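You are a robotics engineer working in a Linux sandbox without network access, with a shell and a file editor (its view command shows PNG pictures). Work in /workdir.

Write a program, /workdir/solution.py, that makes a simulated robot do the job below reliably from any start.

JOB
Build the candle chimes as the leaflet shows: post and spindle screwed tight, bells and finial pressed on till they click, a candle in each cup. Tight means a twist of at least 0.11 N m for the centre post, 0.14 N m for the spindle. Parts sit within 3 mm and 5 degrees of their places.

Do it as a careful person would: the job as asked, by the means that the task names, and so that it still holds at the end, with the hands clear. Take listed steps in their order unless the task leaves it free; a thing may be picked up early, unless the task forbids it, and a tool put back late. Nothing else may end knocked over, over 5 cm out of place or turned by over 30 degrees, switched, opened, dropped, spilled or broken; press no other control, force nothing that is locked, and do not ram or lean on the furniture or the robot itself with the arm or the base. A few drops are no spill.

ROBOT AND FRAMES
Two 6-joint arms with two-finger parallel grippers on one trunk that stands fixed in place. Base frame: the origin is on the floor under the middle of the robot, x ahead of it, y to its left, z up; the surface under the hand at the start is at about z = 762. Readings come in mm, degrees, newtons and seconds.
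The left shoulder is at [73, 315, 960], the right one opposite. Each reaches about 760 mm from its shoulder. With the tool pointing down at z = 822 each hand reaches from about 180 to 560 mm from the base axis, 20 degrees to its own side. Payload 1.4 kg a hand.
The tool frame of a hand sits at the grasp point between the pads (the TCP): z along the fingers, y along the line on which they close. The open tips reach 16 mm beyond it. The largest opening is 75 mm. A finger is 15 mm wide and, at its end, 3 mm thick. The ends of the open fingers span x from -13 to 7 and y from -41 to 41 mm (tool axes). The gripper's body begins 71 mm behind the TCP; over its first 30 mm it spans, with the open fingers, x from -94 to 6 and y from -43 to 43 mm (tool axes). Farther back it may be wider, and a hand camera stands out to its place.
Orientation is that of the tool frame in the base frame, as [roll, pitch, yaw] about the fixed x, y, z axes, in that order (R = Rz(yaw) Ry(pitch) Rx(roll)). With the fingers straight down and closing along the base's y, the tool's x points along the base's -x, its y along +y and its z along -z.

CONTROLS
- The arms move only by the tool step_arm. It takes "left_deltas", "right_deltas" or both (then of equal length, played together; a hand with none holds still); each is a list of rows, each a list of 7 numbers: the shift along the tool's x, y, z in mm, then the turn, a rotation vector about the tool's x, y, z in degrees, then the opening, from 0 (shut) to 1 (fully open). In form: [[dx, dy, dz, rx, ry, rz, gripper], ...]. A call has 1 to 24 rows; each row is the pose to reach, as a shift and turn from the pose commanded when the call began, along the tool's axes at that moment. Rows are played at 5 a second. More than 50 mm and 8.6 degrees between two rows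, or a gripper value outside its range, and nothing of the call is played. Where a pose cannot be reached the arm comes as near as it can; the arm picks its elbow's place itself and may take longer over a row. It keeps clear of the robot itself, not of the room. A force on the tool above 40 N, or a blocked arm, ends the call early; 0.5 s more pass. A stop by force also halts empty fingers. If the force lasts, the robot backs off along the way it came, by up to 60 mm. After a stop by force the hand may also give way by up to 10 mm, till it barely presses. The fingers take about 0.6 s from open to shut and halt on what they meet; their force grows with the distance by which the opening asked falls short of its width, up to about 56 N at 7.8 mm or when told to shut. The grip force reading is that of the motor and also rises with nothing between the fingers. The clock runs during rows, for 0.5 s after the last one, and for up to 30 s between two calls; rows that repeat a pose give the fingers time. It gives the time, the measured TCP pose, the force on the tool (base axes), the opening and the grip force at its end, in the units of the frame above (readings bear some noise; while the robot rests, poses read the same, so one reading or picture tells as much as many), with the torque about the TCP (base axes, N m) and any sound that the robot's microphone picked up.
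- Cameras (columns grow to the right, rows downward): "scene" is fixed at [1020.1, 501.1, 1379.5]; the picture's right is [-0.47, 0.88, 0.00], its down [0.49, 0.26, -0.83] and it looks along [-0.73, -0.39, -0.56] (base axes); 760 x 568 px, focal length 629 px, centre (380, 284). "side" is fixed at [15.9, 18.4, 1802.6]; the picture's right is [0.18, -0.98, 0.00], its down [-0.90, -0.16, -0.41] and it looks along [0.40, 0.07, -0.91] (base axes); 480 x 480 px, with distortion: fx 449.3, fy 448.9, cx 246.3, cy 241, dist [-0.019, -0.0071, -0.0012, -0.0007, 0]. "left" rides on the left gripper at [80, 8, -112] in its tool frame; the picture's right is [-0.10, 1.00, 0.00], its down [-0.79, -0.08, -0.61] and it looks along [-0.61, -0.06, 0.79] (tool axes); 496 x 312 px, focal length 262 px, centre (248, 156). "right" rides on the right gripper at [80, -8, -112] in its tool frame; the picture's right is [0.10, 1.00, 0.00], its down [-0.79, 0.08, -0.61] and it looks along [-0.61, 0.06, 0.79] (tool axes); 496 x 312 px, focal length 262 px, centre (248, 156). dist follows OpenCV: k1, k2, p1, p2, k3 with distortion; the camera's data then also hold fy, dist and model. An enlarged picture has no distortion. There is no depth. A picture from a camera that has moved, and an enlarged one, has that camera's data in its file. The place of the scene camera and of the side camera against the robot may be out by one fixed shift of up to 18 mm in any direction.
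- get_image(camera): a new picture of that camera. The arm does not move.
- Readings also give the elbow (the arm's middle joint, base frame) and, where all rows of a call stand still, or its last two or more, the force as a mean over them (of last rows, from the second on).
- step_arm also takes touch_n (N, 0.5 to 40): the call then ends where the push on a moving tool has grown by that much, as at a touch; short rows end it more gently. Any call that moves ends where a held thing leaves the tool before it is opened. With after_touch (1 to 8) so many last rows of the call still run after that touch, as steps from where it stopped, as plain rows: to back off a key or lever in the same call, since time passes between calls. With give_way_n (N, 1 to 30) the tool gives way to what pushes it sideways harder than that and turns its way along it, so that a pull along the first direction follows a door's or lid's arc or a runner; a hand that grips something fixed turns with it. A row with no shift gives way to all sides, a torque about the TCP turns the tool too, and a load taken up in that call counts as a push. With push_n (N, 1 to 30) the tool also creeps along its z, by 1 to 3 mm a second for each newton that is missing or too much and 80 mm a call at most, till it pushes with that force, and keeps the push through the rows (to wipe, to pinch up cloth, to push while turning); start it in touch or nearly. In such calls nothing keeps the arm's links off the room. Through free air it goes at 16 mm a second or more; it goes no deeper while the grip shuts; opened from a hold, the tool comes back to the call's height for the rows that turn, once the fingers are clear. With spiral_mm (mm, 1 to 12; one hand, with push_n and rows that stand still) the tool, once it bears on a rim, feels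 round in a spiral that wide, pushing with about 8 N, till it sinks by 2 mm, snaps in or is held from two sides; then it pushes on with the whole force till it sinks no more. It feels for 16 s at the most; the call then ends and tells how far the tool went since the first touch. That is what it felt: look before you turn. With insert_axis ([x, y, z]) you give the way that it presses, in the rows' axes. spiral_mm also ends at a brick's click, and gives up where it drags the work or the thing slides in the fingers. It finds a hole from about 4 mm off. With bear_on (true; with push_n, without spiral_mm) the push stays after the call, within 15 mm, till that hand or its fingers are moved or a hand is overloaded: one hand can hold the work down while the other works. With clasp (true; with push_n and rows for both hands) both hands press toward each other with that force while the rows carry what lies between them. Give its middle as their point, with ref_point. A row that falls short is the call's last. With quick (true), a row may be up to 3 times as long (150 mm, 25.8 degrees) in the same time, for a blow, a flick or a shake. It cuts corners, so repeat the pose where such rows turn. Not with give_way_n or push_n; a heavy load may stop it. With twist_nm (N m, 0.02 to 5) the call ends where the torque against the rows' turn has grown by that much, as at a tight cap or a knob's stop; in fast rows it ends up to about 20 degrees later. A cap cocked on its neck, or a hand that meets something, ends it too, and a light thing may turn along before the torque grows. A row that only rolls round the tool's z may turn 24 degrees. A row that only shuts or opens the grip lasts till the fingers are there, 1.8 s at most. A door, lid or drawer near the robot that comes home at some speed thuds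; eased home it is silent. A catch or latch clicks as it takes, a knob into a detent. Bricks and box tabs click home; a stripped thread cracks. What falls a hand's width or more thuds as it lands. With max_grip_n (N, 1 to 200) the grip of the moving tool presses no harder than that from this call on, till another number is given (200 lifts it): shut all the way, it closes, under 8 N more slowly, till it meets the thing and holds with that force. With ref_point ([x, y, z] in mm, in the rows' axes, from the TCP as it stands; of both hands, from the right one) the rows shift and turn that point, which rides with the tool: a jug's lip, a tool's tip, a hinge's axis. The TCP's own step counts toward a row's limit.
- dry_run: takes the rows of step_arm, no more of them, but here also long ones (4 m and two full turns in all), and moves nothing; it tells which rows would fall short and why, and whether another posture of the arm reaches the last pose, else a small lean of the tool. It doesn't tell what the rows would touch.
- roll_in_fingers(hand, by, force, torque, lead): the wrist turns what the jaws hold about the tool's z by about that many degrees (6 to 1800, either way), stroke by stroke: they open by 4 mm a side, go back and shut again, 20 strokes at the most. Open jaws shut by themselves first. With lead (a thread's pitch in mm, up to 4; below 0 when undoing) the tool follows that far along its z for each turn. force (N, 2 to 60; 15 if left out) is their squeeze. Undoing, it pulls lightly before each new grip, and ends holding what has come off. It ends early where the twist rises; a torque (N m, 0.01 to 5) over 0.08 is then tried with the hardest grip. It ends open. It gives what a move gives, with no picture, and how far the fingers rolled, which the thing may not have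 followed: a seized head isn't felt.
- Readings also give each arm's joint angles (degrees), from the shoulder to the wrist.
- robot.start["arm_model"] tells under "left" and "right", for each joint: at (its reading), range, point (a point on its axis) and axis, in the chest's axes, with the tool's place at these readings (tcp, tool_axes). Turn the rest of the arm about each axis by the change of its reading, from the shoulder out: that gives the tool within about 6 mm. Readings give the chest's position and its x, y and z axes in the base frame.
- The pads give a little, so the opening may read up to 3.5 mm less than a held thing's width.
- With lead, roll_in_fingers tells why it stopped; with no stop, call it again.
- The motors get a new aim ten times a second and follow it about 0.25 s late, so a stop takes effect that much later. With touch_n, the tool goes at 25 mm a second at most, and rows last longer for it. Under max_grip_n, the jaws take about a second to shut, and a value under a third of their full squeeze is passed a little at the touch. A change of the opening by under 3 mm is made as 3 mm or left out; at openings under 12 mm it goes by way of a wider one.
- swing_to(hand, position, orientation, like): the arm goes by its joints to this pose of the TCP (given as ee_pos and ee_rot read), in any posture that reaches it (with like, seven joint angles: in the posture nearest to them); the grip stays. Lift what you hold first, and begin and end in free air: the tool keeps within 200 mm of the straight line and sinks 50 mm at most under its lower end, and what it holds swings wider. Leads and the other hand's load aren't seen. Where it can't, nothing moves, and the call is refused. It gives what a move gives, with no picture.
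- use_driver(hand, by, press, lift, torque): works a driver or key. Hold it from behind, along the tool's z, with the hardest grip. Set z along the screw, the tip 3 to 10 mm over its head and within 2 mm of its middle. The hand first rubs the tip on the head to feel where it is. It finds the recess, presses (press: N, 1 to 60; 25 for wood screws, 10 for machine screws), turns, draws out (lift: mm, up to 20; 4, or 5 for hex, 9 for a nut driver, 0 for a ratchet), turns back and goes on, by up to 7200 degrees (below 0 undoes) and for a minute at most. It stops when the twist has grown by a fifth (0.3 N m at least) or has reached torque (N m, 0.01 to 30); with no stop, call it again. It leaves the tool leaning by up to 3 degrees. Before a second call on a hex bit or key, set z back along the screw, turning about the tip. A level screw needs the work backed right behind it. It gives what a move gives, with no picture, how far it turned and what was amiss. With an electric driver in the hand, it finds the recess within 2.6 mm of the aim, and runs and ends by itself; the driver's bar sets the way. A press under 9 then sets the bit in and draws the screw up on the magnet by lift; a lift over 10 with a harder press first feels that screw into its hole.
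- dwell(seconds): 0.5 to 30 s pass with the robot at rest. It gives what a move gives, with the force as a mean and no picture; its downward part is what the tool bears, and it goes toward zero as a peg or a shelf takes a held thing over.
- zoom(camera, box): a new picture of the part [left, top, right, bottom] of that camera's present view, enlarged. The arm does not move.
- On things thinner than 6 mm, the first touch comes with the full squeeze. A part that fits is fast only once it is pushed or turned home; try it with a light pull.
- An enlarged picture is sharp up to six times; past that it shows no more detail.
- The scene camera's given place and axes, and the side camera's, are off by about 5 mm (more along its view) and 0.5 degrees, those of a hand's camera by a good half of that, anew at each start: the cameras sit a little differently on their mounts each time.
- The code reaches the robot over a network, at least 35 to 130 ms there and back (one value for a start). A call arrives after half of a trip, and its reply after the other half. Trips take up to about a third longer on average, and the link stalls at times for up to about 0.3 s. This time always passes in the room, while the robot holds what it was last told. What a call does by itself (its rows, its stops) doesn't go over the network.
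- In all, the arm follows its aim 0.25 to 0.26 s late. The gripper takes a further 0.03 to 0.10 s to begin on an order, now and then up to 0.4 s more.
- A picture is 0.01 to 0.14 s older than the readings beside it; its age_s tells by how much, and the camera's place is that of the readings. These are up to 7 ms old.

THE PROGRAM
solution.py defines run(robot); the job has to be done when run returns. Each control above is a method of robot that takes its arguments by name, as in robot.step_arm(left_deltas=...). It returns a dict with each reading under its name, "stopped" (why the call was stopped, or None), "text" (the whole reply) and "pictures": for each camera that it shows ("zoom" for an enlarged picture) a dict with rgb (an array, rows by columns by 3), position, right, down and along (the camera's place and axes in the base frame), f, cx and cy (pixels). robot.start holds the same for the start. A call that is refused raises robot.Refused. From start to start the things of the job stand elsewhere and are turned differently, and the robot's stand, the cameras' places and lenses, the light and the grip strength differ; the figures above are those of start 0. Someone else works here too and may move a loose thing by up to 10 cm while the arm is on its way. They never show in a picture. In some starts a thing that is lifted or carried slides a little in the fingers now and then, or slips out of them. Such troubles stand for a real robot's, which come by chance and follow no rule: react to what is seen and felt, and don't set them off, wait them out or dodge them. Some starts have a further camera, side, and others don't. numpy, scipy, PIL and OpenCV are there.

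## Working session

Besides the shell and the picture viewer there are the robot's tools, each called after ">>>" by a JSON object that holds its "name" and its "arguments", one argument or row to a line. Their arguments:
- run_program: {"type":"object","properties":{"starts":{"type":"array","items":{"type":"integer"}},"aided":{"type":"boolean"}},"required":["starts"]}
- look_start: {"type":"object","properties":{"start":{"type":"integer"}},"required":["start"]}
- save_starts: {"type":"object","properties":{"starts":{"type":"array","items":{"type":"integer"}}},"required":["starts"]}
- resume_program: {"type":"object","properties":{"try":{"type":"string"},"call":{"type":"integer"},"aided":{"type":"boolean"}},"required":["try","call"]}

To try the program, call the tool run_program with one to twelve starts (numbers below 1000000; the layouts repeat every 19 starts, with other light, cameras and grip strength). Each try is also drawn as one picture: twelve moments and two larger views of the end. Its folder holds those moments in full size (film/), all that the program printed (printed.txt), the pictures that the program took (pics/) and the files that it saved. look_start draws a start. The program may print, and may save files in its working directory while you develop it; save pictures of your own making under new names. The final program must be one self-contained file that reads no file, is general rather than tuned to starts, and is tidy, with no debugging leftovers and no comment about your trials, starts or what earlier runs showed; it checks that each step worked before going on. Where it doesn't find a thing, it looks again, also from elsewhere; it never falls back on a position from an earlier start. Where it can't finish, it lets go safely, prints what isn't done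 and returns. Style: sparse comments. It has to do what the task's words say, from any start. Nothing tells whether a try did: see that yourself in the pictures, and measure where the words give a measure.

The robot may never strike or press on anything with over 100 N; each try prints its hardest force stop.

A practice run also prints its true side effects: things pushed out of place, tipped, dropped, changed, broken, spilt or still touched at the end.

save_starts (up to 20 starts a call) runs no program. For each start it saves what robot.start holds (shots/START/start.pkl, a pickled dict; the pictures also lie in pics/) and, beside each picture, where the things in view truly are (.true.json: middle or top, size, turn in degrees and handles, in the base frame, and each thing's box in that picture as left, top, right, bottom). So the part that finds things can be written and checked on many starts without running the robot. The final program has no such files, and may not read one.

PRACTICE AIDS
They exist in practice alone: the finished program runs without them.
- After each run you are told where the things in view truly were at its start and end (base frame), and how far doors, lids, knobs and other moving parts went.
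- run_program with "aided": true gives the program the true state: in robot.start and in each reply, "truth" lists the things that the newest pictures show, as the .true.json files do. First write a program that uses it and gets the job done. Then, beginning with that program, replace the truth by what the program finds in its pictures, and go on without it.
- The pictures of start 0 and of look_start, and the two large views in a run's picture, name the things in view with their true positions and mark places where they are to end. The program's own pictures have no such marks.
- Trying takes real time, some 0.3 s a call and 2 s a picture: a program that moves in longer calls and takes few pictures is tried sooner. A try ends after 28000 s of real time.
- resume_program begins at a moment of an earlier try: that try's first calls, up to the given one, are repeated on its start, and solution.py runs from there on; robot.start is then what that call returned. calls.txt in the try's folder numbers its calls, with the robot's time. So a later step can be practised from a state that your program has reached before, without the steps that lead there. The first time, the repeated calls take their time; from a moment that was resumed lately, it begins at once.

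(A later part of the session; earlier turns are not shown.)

```bash
cd /workdir && cat src/order.txt; wc -l src/*.py; cat mk.sh; cat exp/cfg.py; cat src/job.py
```

```text
   187 src/arm.py
   109 src/belief.py
   318 src/cell.py
   366 src/find.py
    98 src/geom.py
   382 src/handle.py
   467 src/job.py
    69 src/parts.py
   139 src/shape.py
   202 src/sight.py
  2337 total
#!/bin/bash
# usage: mk.sh [extra files...]  builds solution.py
cd /workdir; : > solution.py
for f in $(cat order.txt); do [ -f src/$f.py ] && { cat src/$f.py; printf '\n\n'; } >> solution.py; done
for f in "$@"; do cat $f >> solution.py; printf '\n\n' >> solution.py; done
python3 - <<'P'
s=open('/workdir/solution.py').read().rstrip()+'\n'; open('/workdir/solution.py','w').write(s); compile(s,'s','exec')
P
UNTIL=99
NO_SIDE=lambda st: int(abs(st['left_ee_pos'][0])*10)%3==0
Fit = collections.namedtuple("Fit", "holder landing home depth over play")
FITS = dict(post=Fit("base", 26.0, 22.0, 7.2, 7.2, 0.2), candle=Fit("base", 10.0, 10.0, 17.5, 17.5, 1.2),
            arm=Fit("post", 115.2, 115.2, 21.8, 21.8, 0.4), spindle=Fit("post", 133.0, 127.0, 4.0, 4.0, 0.2),
            bell=Fit("arm", 8.0, 7.0, 9.0, 18.4, 0.5), wheel=Fit("spindle", 8.0, 8.0, 22.0, 72.0, 1.0),
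            finial=Fit("wheel", 79.2, 78.2, 9.8, 9.8, 0.5))
TORQUES = dict(post=0.5, spindle=0.37)
Step = collections.namedtuple("Step", "text action part spot", defaults=[(0, 0)])


def turning_grip(part, yaw, pitch):
    """The tool's pose on an upright part that is to be turned, with the fingertips well clear of what is under it."""
    return pose(part.world()[:3, 3] + UP * 2.5) @ grip_on(part.name, yaw, pitch)


class Job(Handler):
    """Builds the chimes."""

    def __init__(self, robot):
        super().__init__(robot)
        self.done, self.cups = set(), {}

    def holder(self, part):
        return self.named(FITS[part.name].holder)[0]

    def hover(self, arm, holder, local, height):
        """Line the held part up at this height over its seat, which is at local in the holder's frame."""
        part = arm.held
        for _ in range(7):
            self.belief.loosen(part, doubt([0.2, 0, 0.2], [0, 0.3, 0]), arm.tool() @ pose(PAD))
            supports = self.watch(arm, [part, holder], self.things)
            if supports[1] == 0 and not any(self.watch(arm, [holder])):
                raise Lost(holder)
            if not supports[0]:
                self.refit(arm)
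            seen = offset(part, holder, local)
            for _ in range(5):
                now = offset(part, holder, local)
                if np.hypot(*now[:2, 3]) < 0.7 and tilt(now) < 1.0 and -1.2 < now[2, 3] - height < 2.5:
                    break
                above = height + 0.25 * max(0.0, now[2, 3] - height - 4)
                self.line(arm, shifted(self.aim(arm, holder.world() @ local), UP * above), step=5, rest=0)
            if np.hypot(*seen[:2, 3]) < 1.6 and tilt(seen) < 1.6 and seen[2, 3] < height + 5:
                break

    def enter(self, arm, holder, local):
        """Lower the held part onto its seat; where it stands on the rim, try again a little aside."""
        part, depth = arm.held, FITS[arm.held.name].depth
        for attempt in range(9):
            aside = shifted(local, level(137.5 * attempt) * 0.55 * np.sqrt(max(0, attempt - 1)))
            self.hover(arm, holder, aside, depth + 3.5)
            self.sink(arm, holder, aside)
            self.watch(arm, [part, holder])
            left = offset(part, holder, local)[2, 3]
            if left < min(depth / 2, 3.0):
                return
            self.line(arm, shifted(arm.tool(), UP * (depth + 4 - left)), step=3, rest=0)
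        raise Slipped(f"the {part.name} would not go on")

    def bring(self, part, spot, yaws=range(0, 360, 20)):
        """Fetch the part and lower it onto its holder at this spot. Gives the hand that holds it there."""
        fit, holder = FITS[part.name], self.holder(part)

        def seats():
            return spun(holder.world() @ pose([*spot, fit.landing]), yaws)

        arm = self.take(part, seats(), fit.over + 16)
        best = self.best_seat(arm, part, inv(part.T), seats(), fit.over + 6)
        if best is None:
            raise Trouble(f"the {part.name} lies badly in the hand")
        local = inv(holder.world()) @ best[1]
        self.haunts[part].append((holder, local))
        self.travel(arm, shifted(best[1] @ inv(part.T), UP * (fit.over + 16)))
        self.enter(arm, holder, local)
        return arm

    def leave(self, arm, spot, height):
        """Let go of the part on its holder, and see that it stays there."""
        part, holder = arm.held, self.holder(arm.held)
        self.release(arm, holder, doubt([1, 1, 1.5], [2, 2, 3]))
        self.verify(arm, part, spot, height)

    def verify(self, arm, part, spot, height):
        holder, play, local = self.holder(part), FITS[part.name].play, pose([*spot, height])
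        for again in (False, True):
            if again:
                self.back_off(arm)
                self.visit(arm, part.middle(), 0, 25)
                self.belief.loosen(part, doubt(2, 2), pose(part.middle()))
            seen, off = self.watch(arm, [part, holder], self.things)[0], offset(part, holder, local)
            if seen and np.hypot(*off[:2, 3]) < 3.5 and abs(off[2, 3]) < 2.5 and tilt(off) < 5:
                self.belief.tie(part, holder, local, [play, play, 0.5, 2 * play, 2 * play, np.inf])
                self.haunts[part] = [(holder, part.T)]
                return
        raise Trouble(f"the {part.name} doesn't sit right") if seen else Lost(part)

    def place(self, part, spot, yaws=range(0, 360, 20)):
        if not self.sits(part, spot):
            self.leave(self.bring(part, spot, yaws), spot, FITS[part.name].home)

    def hold_options(self, part, grips):
        T = part.world()
        return [Option(score + 3 * min(26, arm.most_push(arm.solve(T @ G), T[:3, 3])), arm, G, [(T @ G, headroom(part, G))])
                for arm in self.arms for score, G in self.picks(arm, part, grips)]

    def regrip(self, part, grips):
        """Take hold of a part on its holder, as steeply as can be. Gives the hand, or None if there is no room."""
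        best = self.choose(self.hold_options, part, grips)
        if best:
            self.grasp(best.arm, part, best.grip)
        return best and best.arm

    def lean(self, part):
        """Measure by how much a part that sits loosely on its holder leans."""
        pivot = apply(part.world(), UP * FITS["wheel"].over * (part.name == "wheel"))
        self.belief.loosen(part, doubt([0.3, 0.3, 0], [2, 2, 0]), pose(pivot))
        for camera in self.fixed:
            if self.seen_share(camera, part) > 0.6:
                self.look(camera, self.family(part))
        return tilt(part.world())

    def straighten(self, part, spot, most, grips):
        """While a part leans by more than this, ease it off its seat and set it down upright."""
        holder, seat = self.holder(part), pose([*spot, FITS[part.name].home])
        for _ in range(3):
            arm = self.lean(part) > most and self.regrip(part, grips)
            if not arm:
                return
            with contextlib.suppress(Trouble):
                self.settle(arm, shifted(self.aim(arm, holder.world() @ seat), UP * 5))
                self.watch(arm, [self.base])
                self.settle(arm, shifted(self.aim(arm, holder.world() @ seat), UP * 5))
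                self.sink(arm, holder, seat)
            self.leave(arm, spot, seat[2, 3])

    def turn_of(self, part):
        """By how much the bell arm is turned from midway between the candles."""
        return wrap(heading((inv(self.base.world()) @ part.world())[:3, 0]), 90)

    def measure_turn(self, part):
        """Measure that turn anew, however far the base or the arm may have turned."""
        arm = self.arms[int(part.middle()[1] < 0)]
        self.visit(arm, part.middle() - UP * 30, 0, 25)
        self.watch(arm, [self.base])
        view = self.shoot(arm.name, [self.base, part], 25)
        if not view or not self.spin_to_fit(view, self.base, [self.base, *self.cups], 40):
            raise Lost(self.base)
        if not self.spin_to_fit(view, part, [part], 88):
            raise Lost(part)
        self.second_look([self.base, part])
        return self.turn_of(part)

    def true_up(self, part):
        """While the bell arm lies askew, turn it back by a peg."""
        grips = [(peg @ grip_on("peg", yaw, pitch), pitch) for peg in PEGS for yaw in range(0, 360, 30) for pitch in (5, 25, 45)]
        for _ in range(3):
            angle = self.measure_turn(part)
            best = abs(angle) > 2.2 and self.choose(self.hold_options, part, grips)
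            if not best:
                return
            self.approach(best.arm, part, best.grip)
            self.jaws(best.arm, 0, rest=3, max_grip_n=12)
            self.swing(best.arm, part, -angle)
            self.jaws(best.arm, 36, rest=3)
            part.T = part.T @ pose(R=yaw_rot(-angle))
            self.rise(best.arm, headroom(part, best.grip))

    def hands_free(self):
        return not any(arm.held for arm in self.arms)

    def draw_out(self):
        """What lies too near the stand for a proper grip is drawn out before the candles are in the way."""
        for part in [thing for thing in self.things if thing.parent is None and lying(thing) and thing.middle()[0] < 230]:
            grips = grips_for(part)
            if not any(self.picks(arm, part, grips) for arm in self.arms):
                self.move(part, [(0.0, arm, G) for arm in self.arms for G, _ in grips[:3:2]])

    def place_candle(self, part, cup):
        if self.hands_free():
            self.draw_out()
        self.place(part, cup)
        self.cups[part] = cup
        self.straighten(part, cup, 2.0, grips_for(part))

    def place_arm(self, part, spot):
        """The arm lies midway between the candles."""
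        self.place(part, spot, heading((inv(self.holder(part).world()) @ self.base.world())[:3, 0]) + np.arange(0, 360, 90))

    def place_post(self, part, spot):
        self.start_thread(part, spot)
        self.screw(part)

    def place_spindle(self, part, spot):
        """The bell arm is free to turn till the spindle clamps it."""
        bar = self.named("arm")[0]
        self.start_thread(part, spot)
        for riders in [[bar]] * 4 + [[]]:
            self.true_up(bar)
            if self.screw(part, riders):
                break
        if abs(self.measure_turn(bar)) > 5:
            print("The bell arm has been clamped askew.")

    def place_wheel(self, part, spot):
        """Once the wheel is on, it bars the way to the candles."""
        for candle, cup in self.cups.items() if self.hands_free() else []:
            self.straighten(candle, cup, 2.6, grips_for(candle))
        self.place(part, spot)

    def bear(self, arm, part, newtons, home):
        """Push straight down on the part; the joints stay near home, their angles before the push."""
        goal = 0.3 * home + 0.7 * arm.q + newtons * arm.bend(arm.q, part.world()[:3, 3])
        return self.command(arm, list(np.linspace(arm.aimed, goal, 4)[1:]) + [goal])

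    def swing(self, arm, part, angle, newtons=0.0, lift=0.0, **options):
        """Turn the tool about the part's axis by this angle, pushing down or lifted; gives why it stopped short."""
        start, axis = shifted(arm.tool(), UP * lift), part.world()[:3, 3]
        steps = np.linspace(0, angle, int(abs(angle) / 7.8) + 2)[1:]
        path = [arm.solve(turned_about(start, axis, UP * np.radians(a)), -4) for a in steps]
        path = list(itertools.takewhile(lambda q: q is not None, path))
        return self.play(arm, path, rest=0, push=newtons and (newtons, axis), **options) if path else "out of reach"

    def start_thread(self, part, spot):
        if self.sits(part, spot):
            return
        arm = self.bring(part, spot)
        cloud, turn = self.cloud(arm), 0
        while turn < 48:
            q = arm.solve(turned_about(arm.tool(), part.world()[:3, 3], -UP * np.radians(turn + 8)), 4)
            if q is None or arm.clearance(q, arm.opening + 16, cloud) < 5 or not self.allowed(arm, q):
                break
            turn += 8
        self.swing(arm, part, -turn, twist_nm=0.2)
        self.leave(arm, spot, FITS[part.name].landing)

    def arc(self, arm, part, pitch):
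        """The widest range of headings through which the open hand can turn about an upright part."""
        cloud, width = self.cloud(arm, alone=True), GRIPS[part.name].width
        runs = [[]]
        for yaw in self.azimuth(arm, part.middle()) + np.arange(-104, 105, 8):
            q = arm.solve(turning_grip(part, yaw, pitch), 7)
            if q is not None and arm.clearance(q, width + 18, cloud) > 3.5:
                runs[-1].append(yaw)
            else:
                runs.append([])
        return max(runs, key=len)

    def station(self, part):
        """Bring a hand down around a part that is to be turned. Gives the hand, its lean and the headings it can turn through."""
        arcs = [(arm, pitch, self.arc(arm, part, pitch)) for arm in self.arms for pitch in GRIPS[part.name].leans]
        arm, pitch, arc = max(arcs, key=lambda option: min(len(option[2]), 23) - abs(option[1]) / 10)
        self.park(self.other(arm))
        for end in (0, -1):
            while len(arc) > 4 and not self.allowed(arm, arm.solve(shifted(turning_grip(part, arc[end], pitch), -UP * 12), -30)):
                arc.pop(end)
        if len(arc) < 5:
            raise Trouble(f"no room to turn the {part.name}")
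        arc = arc[(len(arc) - 23) // 2:][:23] if len(arc) > 23 else arc
        self.approach(arm, part, inv(part.world()) @ turning_grip(part, arc[len(arc) // 2], pitch))
        return arm, pitch, arc

    def tighten(self, arm, part, room):
        """Push down, so that the base can't turn along, and turn on by degrees. Tells whether the twist was reached."""
        self.jaws(arm, 0, rest=2, max_grip_n=200)
        start, home, axis, torque = arm.tool(), arm.q, part.world()[:3, 3], TORQUES[part.name]
        newtons, angle = min(12.0, 0.85 * arm.most_push(home, axis)), 0.0
        for share in (0.35, 0.7, 1):
            self.bear(arm, part, newtons * share, home)
        while angle < room and arm.torque[2] < torque:
            angle += 1.0 if arm.torque[2] > 0.18 else 2.5
            q = arm.solve(turned_about(start, axis, -UP * np.radians(angle)), -4)
            if q is None or self.command(arm, [q + newtons * arm.bend(q, axis)] * 2):
                break
        tight = arm.torque[2] >= torque
        self.bear(arm, part, newtons / 2, arm.q)
        return tight

    def screw(self, part, riders=()):
        """Turn the part down stroke by stroke. Tells whether it got tight; it breaks off if a rider has been turned."""
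        (arm, pitch, arc), pair, tight = self.station(part), [part, self.holder(part)], False

        def facing():
            return arc[0] + wrap(heading(arm.tool()[:3, 1]) - 90 - arc[0] - 90) + 90

        for _ in range(int(3000 / (arc[-1] - arc[0] - 10)) + 3):
            self.swing(arm, part, arc[-1] - facing(), lift=turning_grip(part, 0, pitch)[2, 3] + 1 - arm.tool()[2, 3])
            supports = self.look(arm.name, [*pair, *riders], self.things)
            if not any(supports[:2]) and not any(self.second_look(pair)):
                raise Lost(part)
            if any((support or 0) < 0.55 or abs(self.turn_of(rider)) > 3 for rider, support in zip(riders, supports[2:])):
                break
            self.settle(arm, turning_grip(part, facing(), pitch), 1.0, 3)
            self.close(arm, part, 25)
            self.bear(arm, part, 4, arm.q)
            stop = self.swing(arm, part, arc[0] + 8 - facing(), 4, twist_nm=0.18)
            tight = stop and self.tighten(arm, part, min(28, facing() - arc[0]))
            self.bear(arm, part, 0, arm.q)
            self.jaws(arm, GRIPS[part.name].width + 20, rest=2)
            self.belief.loosen(part, doubt([0, 0, 0.5], [0, 0, 20]))
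            self.belief.loosen(self.base, doubt([2, 2, 0], [0, 0, 7]) if stop else doubt([1, 1, 0], [0, 0, 1.5]))
            if tight:
                break
        else:
            raise Trouble(f"the {part.name} doesn't get tight")
        self.rise(arm, headroom(part, inv(part.world()) @ arm.tool()))
        if tight:
            self.watch(arm, [self.base], self.things)
            self.verify(arm, part, (0, 0), FITS[part.name].home)
        return tight

    def press(self, part, spot):
        """Press the part till it clicks, with a steep grip; the wrist is too soft for any other."""
        arm = next((arm for arm in self.arms if arm.held is part), None)
        if arm and arm.most_push(arm.q, part.world()[:3, 3]) < 20:
            self.leave(arm, spot, FITS[part.name].landing)
            arm = None
        arm = arm or self.regrip(part, grips_for(part))
        if arm is None:
            raise Trouble(f"no way to press the {part.name}")
        home, most, newtons = arm.q, min(31.0, arm.most_push(arm.q, part.world()[:3, 3])), 0.0
        with contextlib.suppress(Slipped):
            while newtons < most and not self.clicked():
                newtons = min(most, newtons + (4 if newtons < 12 else 2.5))
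                if self.bear(arm, part, newtons, home) or arm.tool(home)[2, 3] - arm.tool()[2, 3] > 12:
                    newtons = 0.0
                    break
            for share in (0.6, 0.3, 0):
                self.bear(arm, part, newtons * share, home)
        self.leave(arm, spot, FITS[part.name].home)
        if not self.clicked():
            raise Trouble(f"the {part.name} didn't click")

    def clicked(self):
        return any("snap" in sound or "click" in sound for sound in self.sounds)

    def press_on(self, part, spot):
        if not self.sits(part, spot):
            self.sounds.clear()
            self.bring(part, spot)
        self.press(part, spot)

    def crown(self, part, spot):
        """The press may leave the wheel askew on its point; it is righted by the finial."""
        self.press_on(part, spot)
        self.straighten(part.parent, spot, 2.2, [(part.T @ G, awkward) for G, awkward in grips_for(part)])

    def sits(self, part, spot):
        """Whether the part is on its holder, if not yet home."""
        if part.parent is not self.holder(part):
            return False
        off = offset(part, part.parent, pose([*spot, FITS[part.name].landing]))
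        return np.hypot(*off[:2, 3]) < 3.5 and off[2, 3] < 2.5 and tilt(off) < 8

    def recover(self, trouble):
        """Back away upward, and find again what has slipped or been moved."""
        lost = [trouble.part] if isinstance(trouble, Lost) else []
        for arm in self.arms:
            with contextlib.suppress(Trouble):
                self.command(arm, [arm.q] * 3)
            arm.held_at = arm.opening
            if arm.held and arm.opening < 2.5:
                self.belief.hand_over(arm.held, None)
                lost.append(arm.held)
                arm.held = None
            if arm.held is None and arm.opening < 36:
                self.jaws(arm, 36, rest=2)
            unknown = arm.held and isinstance(trouble, Slipped) and not self.refit(arm)
            self.back_off(arm)
            if unknown:
                self.put_aside(arm)
        self.floor = TALLEST
        try:
            near = next((part.middle() for part in lost), self.base.middle()) * [1, 1, 0] + UP * TABLE
            for part in lost:
                self.trace(part)
            self.search(near, True)
        finally:
            self.floor = 0.0

    def trace(self, part):
        """Look for a lost part where it was last set or taken; else forget it, or what has been moved with it."""
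        root = part.chain()[-1]
        if root is not part and not self.stays(root):
            return self.forget(root)
        for (holder, local), twist in itertools.product(self.haunts[part][::-1][:2], TWISTS.get(part.name, [0])):
            self.belief.put(part, local @ pose(R=yaw_rot(twist)), doubt([1.5, 1.5, 2], [3, 3, 4]), holder)
            if self.stays(part):
                return None
        self.belief.hand_over(part, None)
        self.done.discard(part)
        return self.forget(part)

    def stays(self, part):
        arm = self.arms[int(part.middle()[1] < 0)]
        self.visit(arm, part.middle(), 0, 15)
        return any(support and support > 0.55 for support in self.watch(arm, self.family(part)[:3]))

    def steps(self):
        """The leaflet's steps, in its order. A candle is set toward the outer side of its cup, where it stands truest."""
        post, arm, spindle, wheel, finial = (self.named(name)[0] for name in ("post", "arm", "spindle", "wheel", "finial"))
        cups = [level(45 + 90 * k)[:2] * (CUP_RADIUS + 1.1) for k in range(4)]
        cups.sort(key=lambda cup: -np.linalg.norm(apply(self.base.world(), [*cup, 0]) - self.rack.middle() + [150, 0, 0]))
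        candles = [Step(f"candle {k + 1} in its cup", self.place_candle, candle, cups[k])
                   for k, candle in enumerate(self.named("candle"))]
        bells = [Step(f"bell {k + 1} pressed on", self.press_on, bell, ((1 - 2 * k) * PEG_RADIUS, 0))
                 for k, bell in enumerate(self.named("bell"))]
        return [Step("post screwed tight", self.place_post, post), *candles, Step("bell arm on the post", self.place_arm, arm),
                Step("spindle screwed tight", self.place_spindle, spindle), *bells,
                Step("vane wheel on the spindle", self.place_wheel, wheel), Step("finial pressed on", self.crown, finial)]

    def perform(self, step):
        for arm in self.arms:
            if arm.held not in (None, step.part):
                self.put_aside(arm)
        step.action(step.part, step.spot)
        self.done.add(step.part)
        self.doubted.clear()

    def inspect(self):
        """A last look, with the hands clear, that nothing has been knocked out of its place."""
        for arm in self.arms:
            self.park(arm)
        self.review()
        for candle in self.named("candle"):
            if self.lean(candle) > 4.5:
                self.done.discard(candle)
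                raise Trouble("a candle leans")

    def build(self, steps):
        """Do the first step that isn't done, till none is left."""
        trouble, troubles = None, collections.Counter()
        while True:
            try:
                if trouble:
                    self.recover(trouble)
                    trouble = None
                left = [step for step in steps if step.part not in self.done]
                if not left:
                    return self.inspect()
                self.perform(left[0])
            except (Trouble, ValueError) as new:
                trouble = new
                troubles[len(self.done)] += 1
                if isinstance(new, Missing) or troubles[len(self.done)] > 8:
                    raise

    def withdraw(self):
        for arm in self.arms:
            if arm.held:
                with contextlib.suppress(Trouble):
                    self.put_aside(arm)
            arm.held = None
            with contextlib.suppress(Trouble):
                self.jaws(arm, max(arm.opening, 36), rest=2)
                self.back_off(arm)
                self.park(arm)


def run(robot):
    job, steps = Job(robot), None
    try:
        job.survey()
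        steps = job.steps()
        job.build(steps)
    except (Trouble, ValueError) as trouble:
        left = ", ".join(step.text for step in steps if step.part not in job.done) if steps else "all of it"
        print(f"Stopped, because {trouble}. Not done: {left or 'the last check'}.")
    job.withdraw()cat: src/order.txt: No such file or directory
```

```bash
cd /workdir && cat src/handle.py src/parts.py
```

```text
FINGER_EDGE = np.array([[5.9, 0, 16], [-6.7, 0, 16], [7, 0, -13.4]])

Grip = collections.namedtuple("Grip", "width lowest force leans yaws", defaults=[range(0, 360, 20)])
FLATS = range(0, 360, 45)
HUB_FLATS = [corner + turn for corner in FLATS for turn in (15, 22.5, 30)]
GRIPS = dict(post=Grip(20.5, 69.0, 25, (0, 15, 30, 45), FLATS), candle=Grip(12.4, 58.0, 12, (0, 15, 30, 45, 60)),
             arm=Grip(18.0, 5.5, 25, (0, -12, 15, 30, 42), HUB_FLATS), bell=Grip(14.0, 16.8, 50, (10, 0, 20, 28, 45)),
             wheel=Grip(16.0, 61.0, 25, (0, 15, 30, 45, 55)), spindle=Grip(21.0, 1.0, 30, (0, -12, 30, 45, 60), FLATS),
             finial=Grip(18.0, 1.5, 50, (12, 20, 25, 30, 36, 45)), peg=Grip(8.6, 5.5, 30, ()))
Option = collections.namedtuple("Option", "score arm grip stops")
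LYING_LEANS = (55, 68, 78, 90, 105, -35, -45)
TWISTS = dict(arm=(0, 11, -11, 22, -22))
PEGS = [pose([side * PEG_RADIUS, 0, 0]) for side in (1, -1)]
SLANTS = (0, 18, -18, 36, -36, 54, -54, 70, -70, 86, -86)


class Lost(Trouble):
    def __init__(self, part):
        super().__init__(f"the {part.name} isn't where it was")
        self.part = part


def lying(part):
    return tilt(part.world()) > 70


def handles(part):
    """The kind of grip for the part, and the frames about whose z it is gripped; a fallen arm is taken by a peg."""
    if part.name == "arm" and lying(part):
        return "peg", PEGS
    return part.name, [np.eye(4)]


def grip_of(part):
    return GRIPS[handles(part)[0]]


def grip_on(name, yaw, pitch, beyond=np.inf):
    """The tool's pose in the frame of a part; its fingers reach no farther than beyond past the part's axis."""
    R = tool_rot(yaw, pitch)
    edge = (FINGER_EDGE - PAD) @ R.T
    back = max(0.0, edge[:, 0].max() - beyond)
    return pose(UP * (GRIPS[name].lowest - edge[:, 2].min()) - R @ PAD - [back, 0, 0], R)


def bed_height(part, point):
    """The height of what a lying part rests on, under this point of its axis."""
    underside = point[2] - grip_of(part).width / 2
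    return underside if underside > TABLE + 4 else TABLE


def grips_for(part):
    """Grips in the part's frame, each with how awkward it is."""
    (kind, frames), grip, T = handles(part), grip_of(part), part.world()
    if not lying(part):
        return [(grip_on(kind, yaw, pitch), abs(pitch - grip.leans[0])) for pitch in grip.leans for yaw in grip.yaws]
    down, grips = pose(R=yaw_rot(heading(-T[2, :3]))), []
    for F, pitch in itertools.product(frames, LYING_LEANS):
        middle = apply(T @ F, UP * (grip.lowest + 7))
        beyond = middle[2] - bed_height(part, middle) - 2
        grips.append((F @ down @ grip_on(kind, 0 if pitch > 0 else 180, pitch, beyond), abs(abs(pitch) - 80)))
    return grips


def rough_grips(part):
    """Grips that are only good for moving a part; one that lies may be taken at a slant, the finger passing beside its axis."""
    if not lying(part):
        return grips_for(part)
    grip, T, grips = grip_of(part), part.world(), []
    middles = [apply(T @ F, UP * (grip.lowest + 7)) for F in handles(part)[1]]
    tips = np.vstack([FINGER_EDGE + [0, side * (grip.width / 2 + 14), 0] for side in (1, -1)])
    for middle, end, slant, pitch, roll in itertools.product(middles, (0, 180), SLANTS, (-30, -15, 0, 15, 30, 42), (-10, 0, 10)):
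        yaw = heading(T[:3, 2]) + end + slant
        R = yaw_rot(yaw) @ rot([np.radians(roll), 0, 0]) @ tool_rot(0, pitch)
        aside = level(yaw) * (1 if end else -1) * max(0.0, 10 - 12 * np.tan(np.radians(90 - abs(slant))))
        tool = pose(middle + aside - R @ PAD, R)
        tool = shifted(tool, UP * max(0.0, bed_height(part, middle) + 2 - apply(tool, tips)[:, 2].min()))
        grips.append((inv(T) @ tool, abs(pitch) + 2.5 * abs(slant) + 5 * abs(roll)))
    return grips


def headroom(part, G):
    """How far a grip must be raised for the fingertips to be well over the part."""
    top = apply(part.world(), part.shape.cloud)[:, 2].max()
    return max(45.0, top + 15 - apply(part.world() @ G, FINGER_EDGE)[:, 2].min())


def offset(part, holder, local):
    return inv(holder.world() @ local) @ part.world()


def slant_of(arm, part):
    """By how much a lying part must turn on the table to be square to the fingers."""
    return wrap(heading(arm.tool()[:3, 1]) + 90 - heading(part.world()[:3, 2]), 180) if lying(part) else 0.0


def width_in_fingers(part, T):
    """How wide the part is between the pads, at this pose in the hand."""
    points = apply(T, part.shape.cloud)
    between = points[np.all(np.abs(points - [PAD[0], 0, 0]) < [9, 25, 13.5], axis=1)]
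    return np.ptp(between[:, 1]) if len(between) else 0.0


def best_first(rows):
    return sorted((row for row in rows if row[0] is not None), key=lambda row: -row[0])


class Handler(Finder):
    """Takes parts up and sets them down."""

    def __init__(self, robot):
        super().__init__(robot)
        self.rest, self.haunts, self.doubted = None, collections.defaultdict(list), set()

    def rate(self, arm, T, rise, opening, cloud):
        """How good a pose of the tool is, with the way up from it; None if it is not possible."""
        q, above = arm.solve(T, 5), arm.solve(shifted(T, UP * rise), 4)
        if q is None or above is None or any(max(np.divide(gap(T, bad), (20, 10))) < 1 for bad in arm.refused):
            return None
        room = min(arm.clearance(p, opening, cloud, floor=-6) for p in (q, above))
        slack = min(map(arm.linkage.slack, (q, above)))
        if room < 0.5:
            return None
        twist = 0.03 * abs(np.degrees(q[5])) + 0.1 * abs(np.degrees(q[4]) - 90)
        return 12 * np.log(min(room, 15)) + 6 * np.log(min(slack, 25)) - twist

    def picks(self, arm, part, grips):
        """Scores and grips by which this hand can take the part, best first; of an upright round one, one for each lean."""
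        cloud, best = self.cloud(arm, alone=True), {}
        for k, (G, awkward) in enumerate(grips):
            score = self.rate(arm, part.world() @ G, headroom(part, G), grip_of(part).width + 22, cloud)
            key = k if part.name == "arm" or lying(part) else round(tilt(G))
            if score is not None and score - 0.15 * awkward > best.get(key, [-np.inf])[0]:
                best[key] = (score - 0.15 * awkward, G)
        return best_first(best.values())

    def best_seat(self, arm, part, G, seats, rise):
        """The score and the seat that suit this grip best, or None."""
        cloud = self.cloud(arm, [part], alone=True)
        rated = best_first((self.rate(arm, seat @ G, rise, grip_of(part).width + 10, cloud), seat) for seat in seats)
        return rated[0] if rated else None

    def takes(self, arm, T, rise):
        """Whether the robot would take this pose and the one above it; a refusal is kept in mind."""
        self.park(self.other(arm))
        if all(self.allowed(arm, arm.solve(shifted(T, UP * height))) for height in (0, rise)):
            return True
        arm.refused.append(T)
        return False

    def choose(self, options, *arguments):
        """The best of the options that the robot would take."""
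        for arm in self.arms:
            arm.refused.clear()
        for _ in range(6):
            rows = best_first(options(*arguments))[:5]
            best = next((row for row in rows if all(self.takes(row.arm, *stop) for stop in row.stops)), None)
            if best or not rows:
                return best
        return None

    def grip_options(self, part, seats, rise):
        options = []
        for arm in self.arms:
            for here, G in self.picks(arm, part, grips_for(part))[:16]:
                there = self.best_seat(arm, part, G, seats, rise)
                if there:
                    options.append(Option(here + there[0], arm, G, [(part.world() @ G, headroom(part, G)), (there[1] @ G, rise)]))
        return options

    def onward(self, part, seats, rise):
        """The scores, hands and grips by which the part is best brought to a seat, wherever it may lie."""
        ways = []
        for arm, (G, awkward) in itertools.product(self.arms, grips_for(part)[::1 if lying(part) else 3]):
            there = self.best_seat(arm, part, G, seats, rise)
            if there:
                ways.append((there[0] - 0.15 * awkward, arm, G))
        return [way for arm in self.arms for way in best_first(way for way in ways if way[1] is arm)[:2]]

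    def places(self, part, rest, onward):
        """Scores and poses, rest shifted and turned, in which the part has free table around it and can be taken onward."""
        others = cKDTree(np.vstack([apply(thing.world(), thing.shape.cloud)[:, :2] for thing in self.things if thing is not part]))
        clouds = {arm: self.cloud(arm, [part], alone=True) for arm in self.arms}
        middle = apply(rest, (part.shape.corners.min(0) + part.shape.corners.max(0)) / 2)
        free, places = [], []
        for (x, y), yaw in itertools.product(self.area, range(0, 360, 30)):
            shift = [x, y, middle[2]] - middle
            place = shifted(turned_about(rest, middle, UP * np.radians(yaw)), shift)
            room = others.query(apply(place, part.shape.cloud[::3])[:, :2], distance_upper_bound=50)[0].min()
            free.append((0.2 * min(room - 50, 0) - 0.02 * np.linalg.norm(shift) if room > 19 else None, place))
        free = best_first(free)
        for ease, place in free[:48] + [free[48 + k] for k in self.random.permutation(len(free[48:]))[:140]]:
            again = [(self.rate(arm, place @ G, 45, grip_of(part).width + 22, clouds[arm]), there) for there, arm, G in onward]
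            places.append((max((ease + here + there for here, there in again if here is not None), default=None if onward else ease), place))
        return best_first(places)

    def best_place(self, arm, part, G, places):
        """The first of the places at which this hand can well let go of the part, with its score; or None."""
        cloud, best = self.cloud(arm, [part], alone=True), None
        for score, place in places:
            if best and best[0] > score:
                break
            down = self.rate(arm, place @ G, 45, grip_of(part).width + 18, cloud)
            if down is not None and (best is None or score + min(0.0, down - 36) > best[0]):
                best = (score + min(0.0, down - 36), place)
        return best

    def moving_options(self, part, places):
        options = []
        for arm in self.arms:
            for here, G in self.picks(arm, part, rough_grips(part))[:5]:
                there = self.best_place(arm, part, G, places)
                if there:
                    options.append(Option(there[0] + 0.7 * (here - 44), arm, G, [(part.world() @ G, headroom(part, G)), (there[1] @ G, 45)]))
        return options

    def check(self, arm, part):
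        """Make sure that the part is where it is thought to be, from just over it."""
        support = self.watch(arm, [part], self.things)[0]
        if support is None:
            return self.review(part)
        if part.parent is None and (support < 0.6 or lying(part)):
            before = self.belief.save()
            self.forget(part)
            if self.detect(self.chart(arm.name), part, max(0.58, support + 0.08), True):
                raise Trouble(f"the {part.name} lies otherwise")
            self.belief.restore(before)
            self.things += self.family(part)
        if support < 0.5:
            raise Lost(part)
        return self.review(part)

    def review(self, but=None):
        """See that nothing else that stands loose has been moved."""
        view = self.shoot(self.fixed[0])
        for thing in self.things:
            loose = thing.parent is None or (thing.name == "candle" and thing.parent is self.base)
            if not loose or thing in (self.leaflet, but, *self.doubted) or self.seen_share(self.fixed[0], thing) < 0.8:
                continue
            if not self.match(view, thing, 0.4) and not any(self.look(camera, [thing])[0] for camera in self.fixed):
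                self.doubted.add(thing)
                raise Lost(thing)

    def approach(self, arm, part, G):
        """Bring the open hand down around the part, looking on the way."""
        self.park(self.other(arm))
        self.jaws(arm, grip_of(part).width + 24)
        self.travel(arm, self.over(arm, part.world() @ G, headroom(part, G)))
        self.check(arm, part)
        for height in (16, 2):
            if self.line(arm, shifted(part.world() @ G, UP * height), step=8, touch_n=18):
                raise Trouble(f"the hand met something over the {part.name}")
            if self.look(arm.name, [part], self.things if height > 2 else ())[0] == 0 and not self.second_look([part])[0]:
                raise Lost(part)
        self.settle(arm, part.world() @ G, 1.0, 3)

    def firm(self, arm, part):
        """Whether the fingers hold the part squarely and where they should."""
        return -4.5 < arm.opening - grip_of(part).width < 3 and abs(slant_of(arm, part)) < 12

    def close(self, arm, part, force):
        self.jaws(arm, 0, rest=3, max_grip_n=force)
        if arm.opening < 2.5:
            self.haunts[part] = []
            raise Lost(part)
        if not -4.5 < arm.opening - grip_of(part).width < 3 + 0.3 * abs(slant_of(arm, part)):
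            raise Trouble(f"the fingers missed the {part.name}")

    def grasp(self, arm, part, G):
        self.approach(arm, part, G)
        self.close(arm, part, grip_of(part).force)
        self.rest = part.world()
        self.haunts[part] = [(part.parent, part.T)] if part.parent else []
        self.belief.hand_over(part, arm.hand)
        arm.held, arm.held_at = part, arm.opening
        pad, slant = arm.tool() @ pose(PAD), slant_of(arm, part)
        if abs(slant) > (45 if arm.opening < grip_of(part).width + 1.5 else 8):
            return self.belief.loosen(part, doubt([2, 3, 1], [3, 3, 10]), pad)
        part.T = inv(arm.tool()) @ turned_about(part.world(), pad[:3, 3], UP * np.radians(slant))
        self.belief.loosen(part, doubt([0.8, 3, 0.8], [3, 1.5, 5]), pad)
        handle = min((part.T @ F for F in handles(part)[1]), key=lambda T: abs(T[1, 3]))
        for z in (0, 20):
            point = apply(handle, apply(inv(handle), PAD) * UP + UP * z)
            M = (at_frame(arm.tool() @ pose(point)) @ self.belief.relative(part, arm.hand))[1:2]
            self.belief.measure(M, -point[1:2], [0.3])

    def lift(self, arm, part, G):
        self.grasp(arm, part, G)
        self.rise(arm, 44)
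        if not self.look(arm.name, [part])[0]:
            self.refit(arm)

    def refit(self, arm):
        """Find the held part anew, as it may have slid, swung or turned in the fingers. Tells whether it was found."""
        part, chart, before = arm.held, self.chart(arm.name), self.belief.save()
        pad, hand, guesses = arm.tool() @ pose(PAD), inv(arm.tool()), []
        for start, swing in itertools.product(spun(part.world(), TWISTS.get(part.name, [0])), range(-80, 81, 8)):
            T = turned_about(start, pad[:3, 3], pad[:3, 1] * np.radians(swing))
            part.T = hand @ T
            shifts = np.array([T[:3, 2] * along + np.cross(T[:3, 2], pad[:3, 1]) * across
                               for along in range(-50, 15, 2) for across in (-6, -3, 0, 3, 6)])
            scores = chart.score(*outline([part], chart.view.eye()), shifts, 1.5)
            ranked = ((scores[k], hand @ shifted(T, shifts[k])) for k in np.argsort(-scores))
            guesses += itertools.islice((guess for guess in ranked if abs(width_in_fingers(part, guess[1]) - arm.opening - 1) < 3), 1)
        best = (0.55, before)
        for _, T in best_first(guesses)[:4]:
            self.belief.restore(before)
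            self.belief.put(part, T, doubt([2.5, 1, 2.5], [1.5, 4, 4 if part.name in TWISTS else 1.5]), arm.hand)
            support = self.match(chart.live, part) or 0.0
            if support > best[0] and abs(width_in_fingers(part, part.T) - arm.opening) < 6:
                best = (support, self.belief.save())
        self.belief.restore(best[1])
        return best[1] is not before

    def take(self, part, seats, rise):
        """Get the part into a hand that can bring it to one of the seats, laying it anew first if need be."""
        for arm in self.arms:
            if arm.held is part:
                if self.firm(arm, part) and self.best_seat(arm, part, inv(part.T), seats, rise - 10):
                    return arm
                self.put_aside(arm)
        direct = self.choose(self.grip_options, part, seats, rise)
        if (direct is None or direct.score < 68) and part.parent is None:
            if self.move(part, self.onward(part, seats, rise), direct.score + 8 if direct else -np.inf):
                direct = self.choose(self.grip_options, part, seats, rise)
        if direct is None:
            raise Trouble(f"no way to take the {part.name}")
        self.lift(direct.arm, part, direct.grip)
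        return direct.arm

    def move(self, part, onward, least=-np.inf):
        """Lay the part where it can be taken in one of the onward ways, if that scores at least so much."""
        places = self.places(part, part.world(), onward)
        best = self.choose(self.moving_options, part, places)
        if best is None or best.score < least:
            return False
        self.lift(best.arm, part, best.grip)
        self.put_aside(best.arm, places)
        return True

    def put_aside(self, arm, places=None):
        """Set the held part down on the table as it lay before."""
        part = arm.held
        rest = shifted(self.rest, UP * (TABLE - apply(self.rest, part.shape.corners)[:, 2].min()))
        best = self.best_place(arm, part, inv(part.T), places or self.places(part, rest, []))
        if best is None:
            raise Trouble(f"no place to set the {part.name} down")
        place = best[1]
        self.travel(arm, shifted(place @ inv(part.T), UP * 45))
        self.look(arm.name, [part])
        self.line(arm, shifted(self.aim(arm, place), UP * 8), step=8, touch_n=18)
        self.sink(arm, Node(np.eye(4)), place)
        self.release(arm, None, doubt([3, 3, 3], [4, 4, 6]))
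        if not lying(part):
            self.belief.tie(part, None, place, [np.inf, np.inf, 0.3, 0.3, 0.3, np.inf])
        self.check(arm, part)

    def aim(self, arm, seat):
        """The tool's pose that puts the held part on the seat; one that is round keeps its heading."""
        T = arm.held.world()
        R = seat[:3, :3] if arm.held.name == "arm" else rot(np.cross(T[:3, 2], seat[:3, 2])) @ T[:3, :3]
        return pose(seat[:3, 3], R) @ inv(arm.held.T)

    def sink(self, arm, holder, local):
        """Go down in short steps till the part is seated or something holds it up."""
        def height():
            return arm.held.world()[2, 3] - (holder.world() @ local)[2, 3]

        goal = height()
        while goal > -3.5 and height() - goal < 5.5:
            goal = max(goal - 3.0, -3.5)
            self.line(arm, shifted(self.aim(arm, holder.world() @ local), UP * goal), step=1.6, rest=0)

    def release(self, arm, holder, cov):
        part, G = arm.held, inv(arm.held.T)
        self.belief.hand_over(part, holder)
        arm.held = None
        self.command(arm, [arm.q + arm.lead / 2])
        self.jaws(arm, grip_of(part).width + 16, rest=3)
        self.belief.loosen(part, cov, pose(part.middle()))
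        if self.rise(arm, headroom(part, G)):
            self.back_off(arm)
CUP_RADIUS, PEG_RADIUS, STRIKER_RADIUS = 55.4, 58.2, 35.0
PAD = np.array([-1.5, 0.0, 7.5])
STAND = np.array([[-80.0, -435.0, 798.0], [163.0, 435.0, 858.0]])


def octagon(corner, z):
    return [level(22.5 + 45 * k) * corner + UP * z for k in range(8)]


def make_shapes():
    """Each part stands on z = 0 with its axis along z."""
    base = Shape(7).turned([(0, 1.5), (78, 1.5), (78, 7.3), (74, 9.3), (18, 9.3), (12, 21.6), (2.9, 21.6), (2.9, 32.2),
                            (2, 33.2), (0, 33.2)], BRASS).turned([(66, 0), (66, 1.5)], DARK, drawn=False)
    for k in range(4):
        base.turned([(12, 9.3), (10.4, 9.3), (10.4, 27.5), (8.6, 27.5), (6.8, 25.3), (6.8, 9.3)], BRASS,
                    level(45 + 90 * k)[:2] * CUP_RADIUS)
    post = Shape().turned([(0, 0), (12, 0), (12, 3), (8, 14), (5.8, 14), (5.8, 68.4)], BRASS)
    post.convex(octagon(6.2, 67.4) + octagon(10.6, 71.4) + octagon(10.6, 95) + octagon(6.4, 101.2), BRASS)
    post.turned([(6, 101.2), (8, 115.2), (2.9, 115.2), (2.9, 136), (2, 137), (0, 137)], BRASS)
    arm = Shape(4).turned([(0, 0), (9, 0), (9, 11.8), (3.4, 11.8), (3.4, 0)], BRASS)
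    for s in (1, -1):
        arm.box((s * 8.4, -6.6, 0), (s * 66, 6.6, 3.7), BRASS)
        arm.turned([(6, 3.7), (4.3, 3.7), (4.3, 16), (2.3, 16), (2.3, 24.4), (1.3, 26.4), (0, 26.4)], BRASS,
                   (s * PEG_RADIUS, 0))
    wheel = Shape().turned([(0, 50), (8, 50), (8, 78.2), (2.5, 78.2), (2.5, 87), (1.3, 89), (0, 89)], BRASS)
    vane = np.array([(x, s * y, z) for x, y in ((7, 1.5), (54.5, 16.2), (62.2, 15.2), (64.2, 11.2))
                     for s in (1, -1) for z in (-0.5, 0.5)]) @ rot([np.radians(25), 0, 0]).T
    for k in range(9):
        wheel.convex(vane @ yaw_rot(40 * k).T + UP * 52, BRASS)
    for k in range(3):
        wheel.turned([(0, 0), (2, 0), (3.6, 3), (3.6, 5.5), (1, 9), (1, 51)], BRASS, level(120 * k)[:2] * STRIKER_RADIUS)
    spindle = Shape(4).convex(octagon(11.3, 0) + octagon(11.3, 16), BRASS).turned([(9.9, 16), (2.5, 21)], BRASS)
    spindle.turned([(2, 21), (2, 75.8), (0.3, 80)], STEEL)
    finial = Shape(4).turned([(0, 0), (8, 0), (8, 12.2), (9.5, 18.2), (8.6, 24), (6.3, 30), (3.5, 36), (0.3, 41.8)], BRASS)
    bell = Shape().turned([(0, 0), (17, 0), (16.2, 4), (13.6, 9), (11.2, 13), (7, 15.8), (7, 27), (4, 30), (0, 30)], STEEL)
    candle = Shape().turned([(0, 0), (5.6, 0), (6.1, 20), (6.1, 89.5), (4.5, 96.5), (1.5, 100), (0, 100)], WAX)
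    candle.scatter([UP * 107])
    rack = Shape(9).box((-95, -23.5, 0), (95, 23.5, 26), WOOD)
    leaflet = Shape(20).convex([(x, y, z) for x in (-210, 210) for y, z in ((-96, 0), (-93, 0), (54, 265), (57, 264))], PAPER)
    leaflet.convex([(x, y, z) for x in (-200, 200) for y, z in ((-90, 0), (96, 0), (10, 175))], PAPER, drawn=False)
    return dict(base=base, post=post, arm=arm, wheel=wheel, spindle=spindle, finial=finial, bell=bell, candle=candle,
                rack=rack, leaflet=leaflet)


def make_finger(side):
    """Sections along z: front x, back x, inner y, outer y at the front and at the back."""
    sections = [[(front, side * inner, z), (front, side * t1, z), (back, side * inner, z), (back, side * t2, z)]
                for z, front, back, inner, t1, t2 in ((14.3, 5.9, -6.7, 0, 2.5, 2.6), (-13.4, 6.9, -29.4, 0, 6.6, 9),
                                                      (-37, 7, -57, 0, 16.5, 17), (-47, 7, -101, 0, 20.7, 21),
                                                      (-64, 7, -101, 0, 26, 22))]
    finger = Shape(9)
    for k in range(4):
        finger.convex(sections[k] + sections[k + 1], DARK, drawn=k < 2)
    finger.lines = finger.lines[~np.isclose(finger.lines[:, 2], finger.lines[:, 5]) | (finger.lines[:, 2] > 0)]
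    finger.lines[:, 12] = 0
    return finger


def make_palm(camera_y):
    palm = Shape(16).box((-94, -52, -90), (7, 52, -65), DARK, False).box((-78, -34, -200), (-12, 34, -90), DARK, False)
    return palm.box((-12, -8, -134), (80, 8, -116), DARK, False).box(
        (72, camera_y - 16, -142), (104, camera_y + 16, -104), DARK, False)


def make_link(a, b, across, width):
    along = unit(b - a)
    ends = (a - along * width, b + along * width)
    return Shape(22).convex([p + (across * s + np.cross(along, across) * t) * width
                             for p in ends for s in (1, -1) for t in (1, -1)], DARK, False)
```

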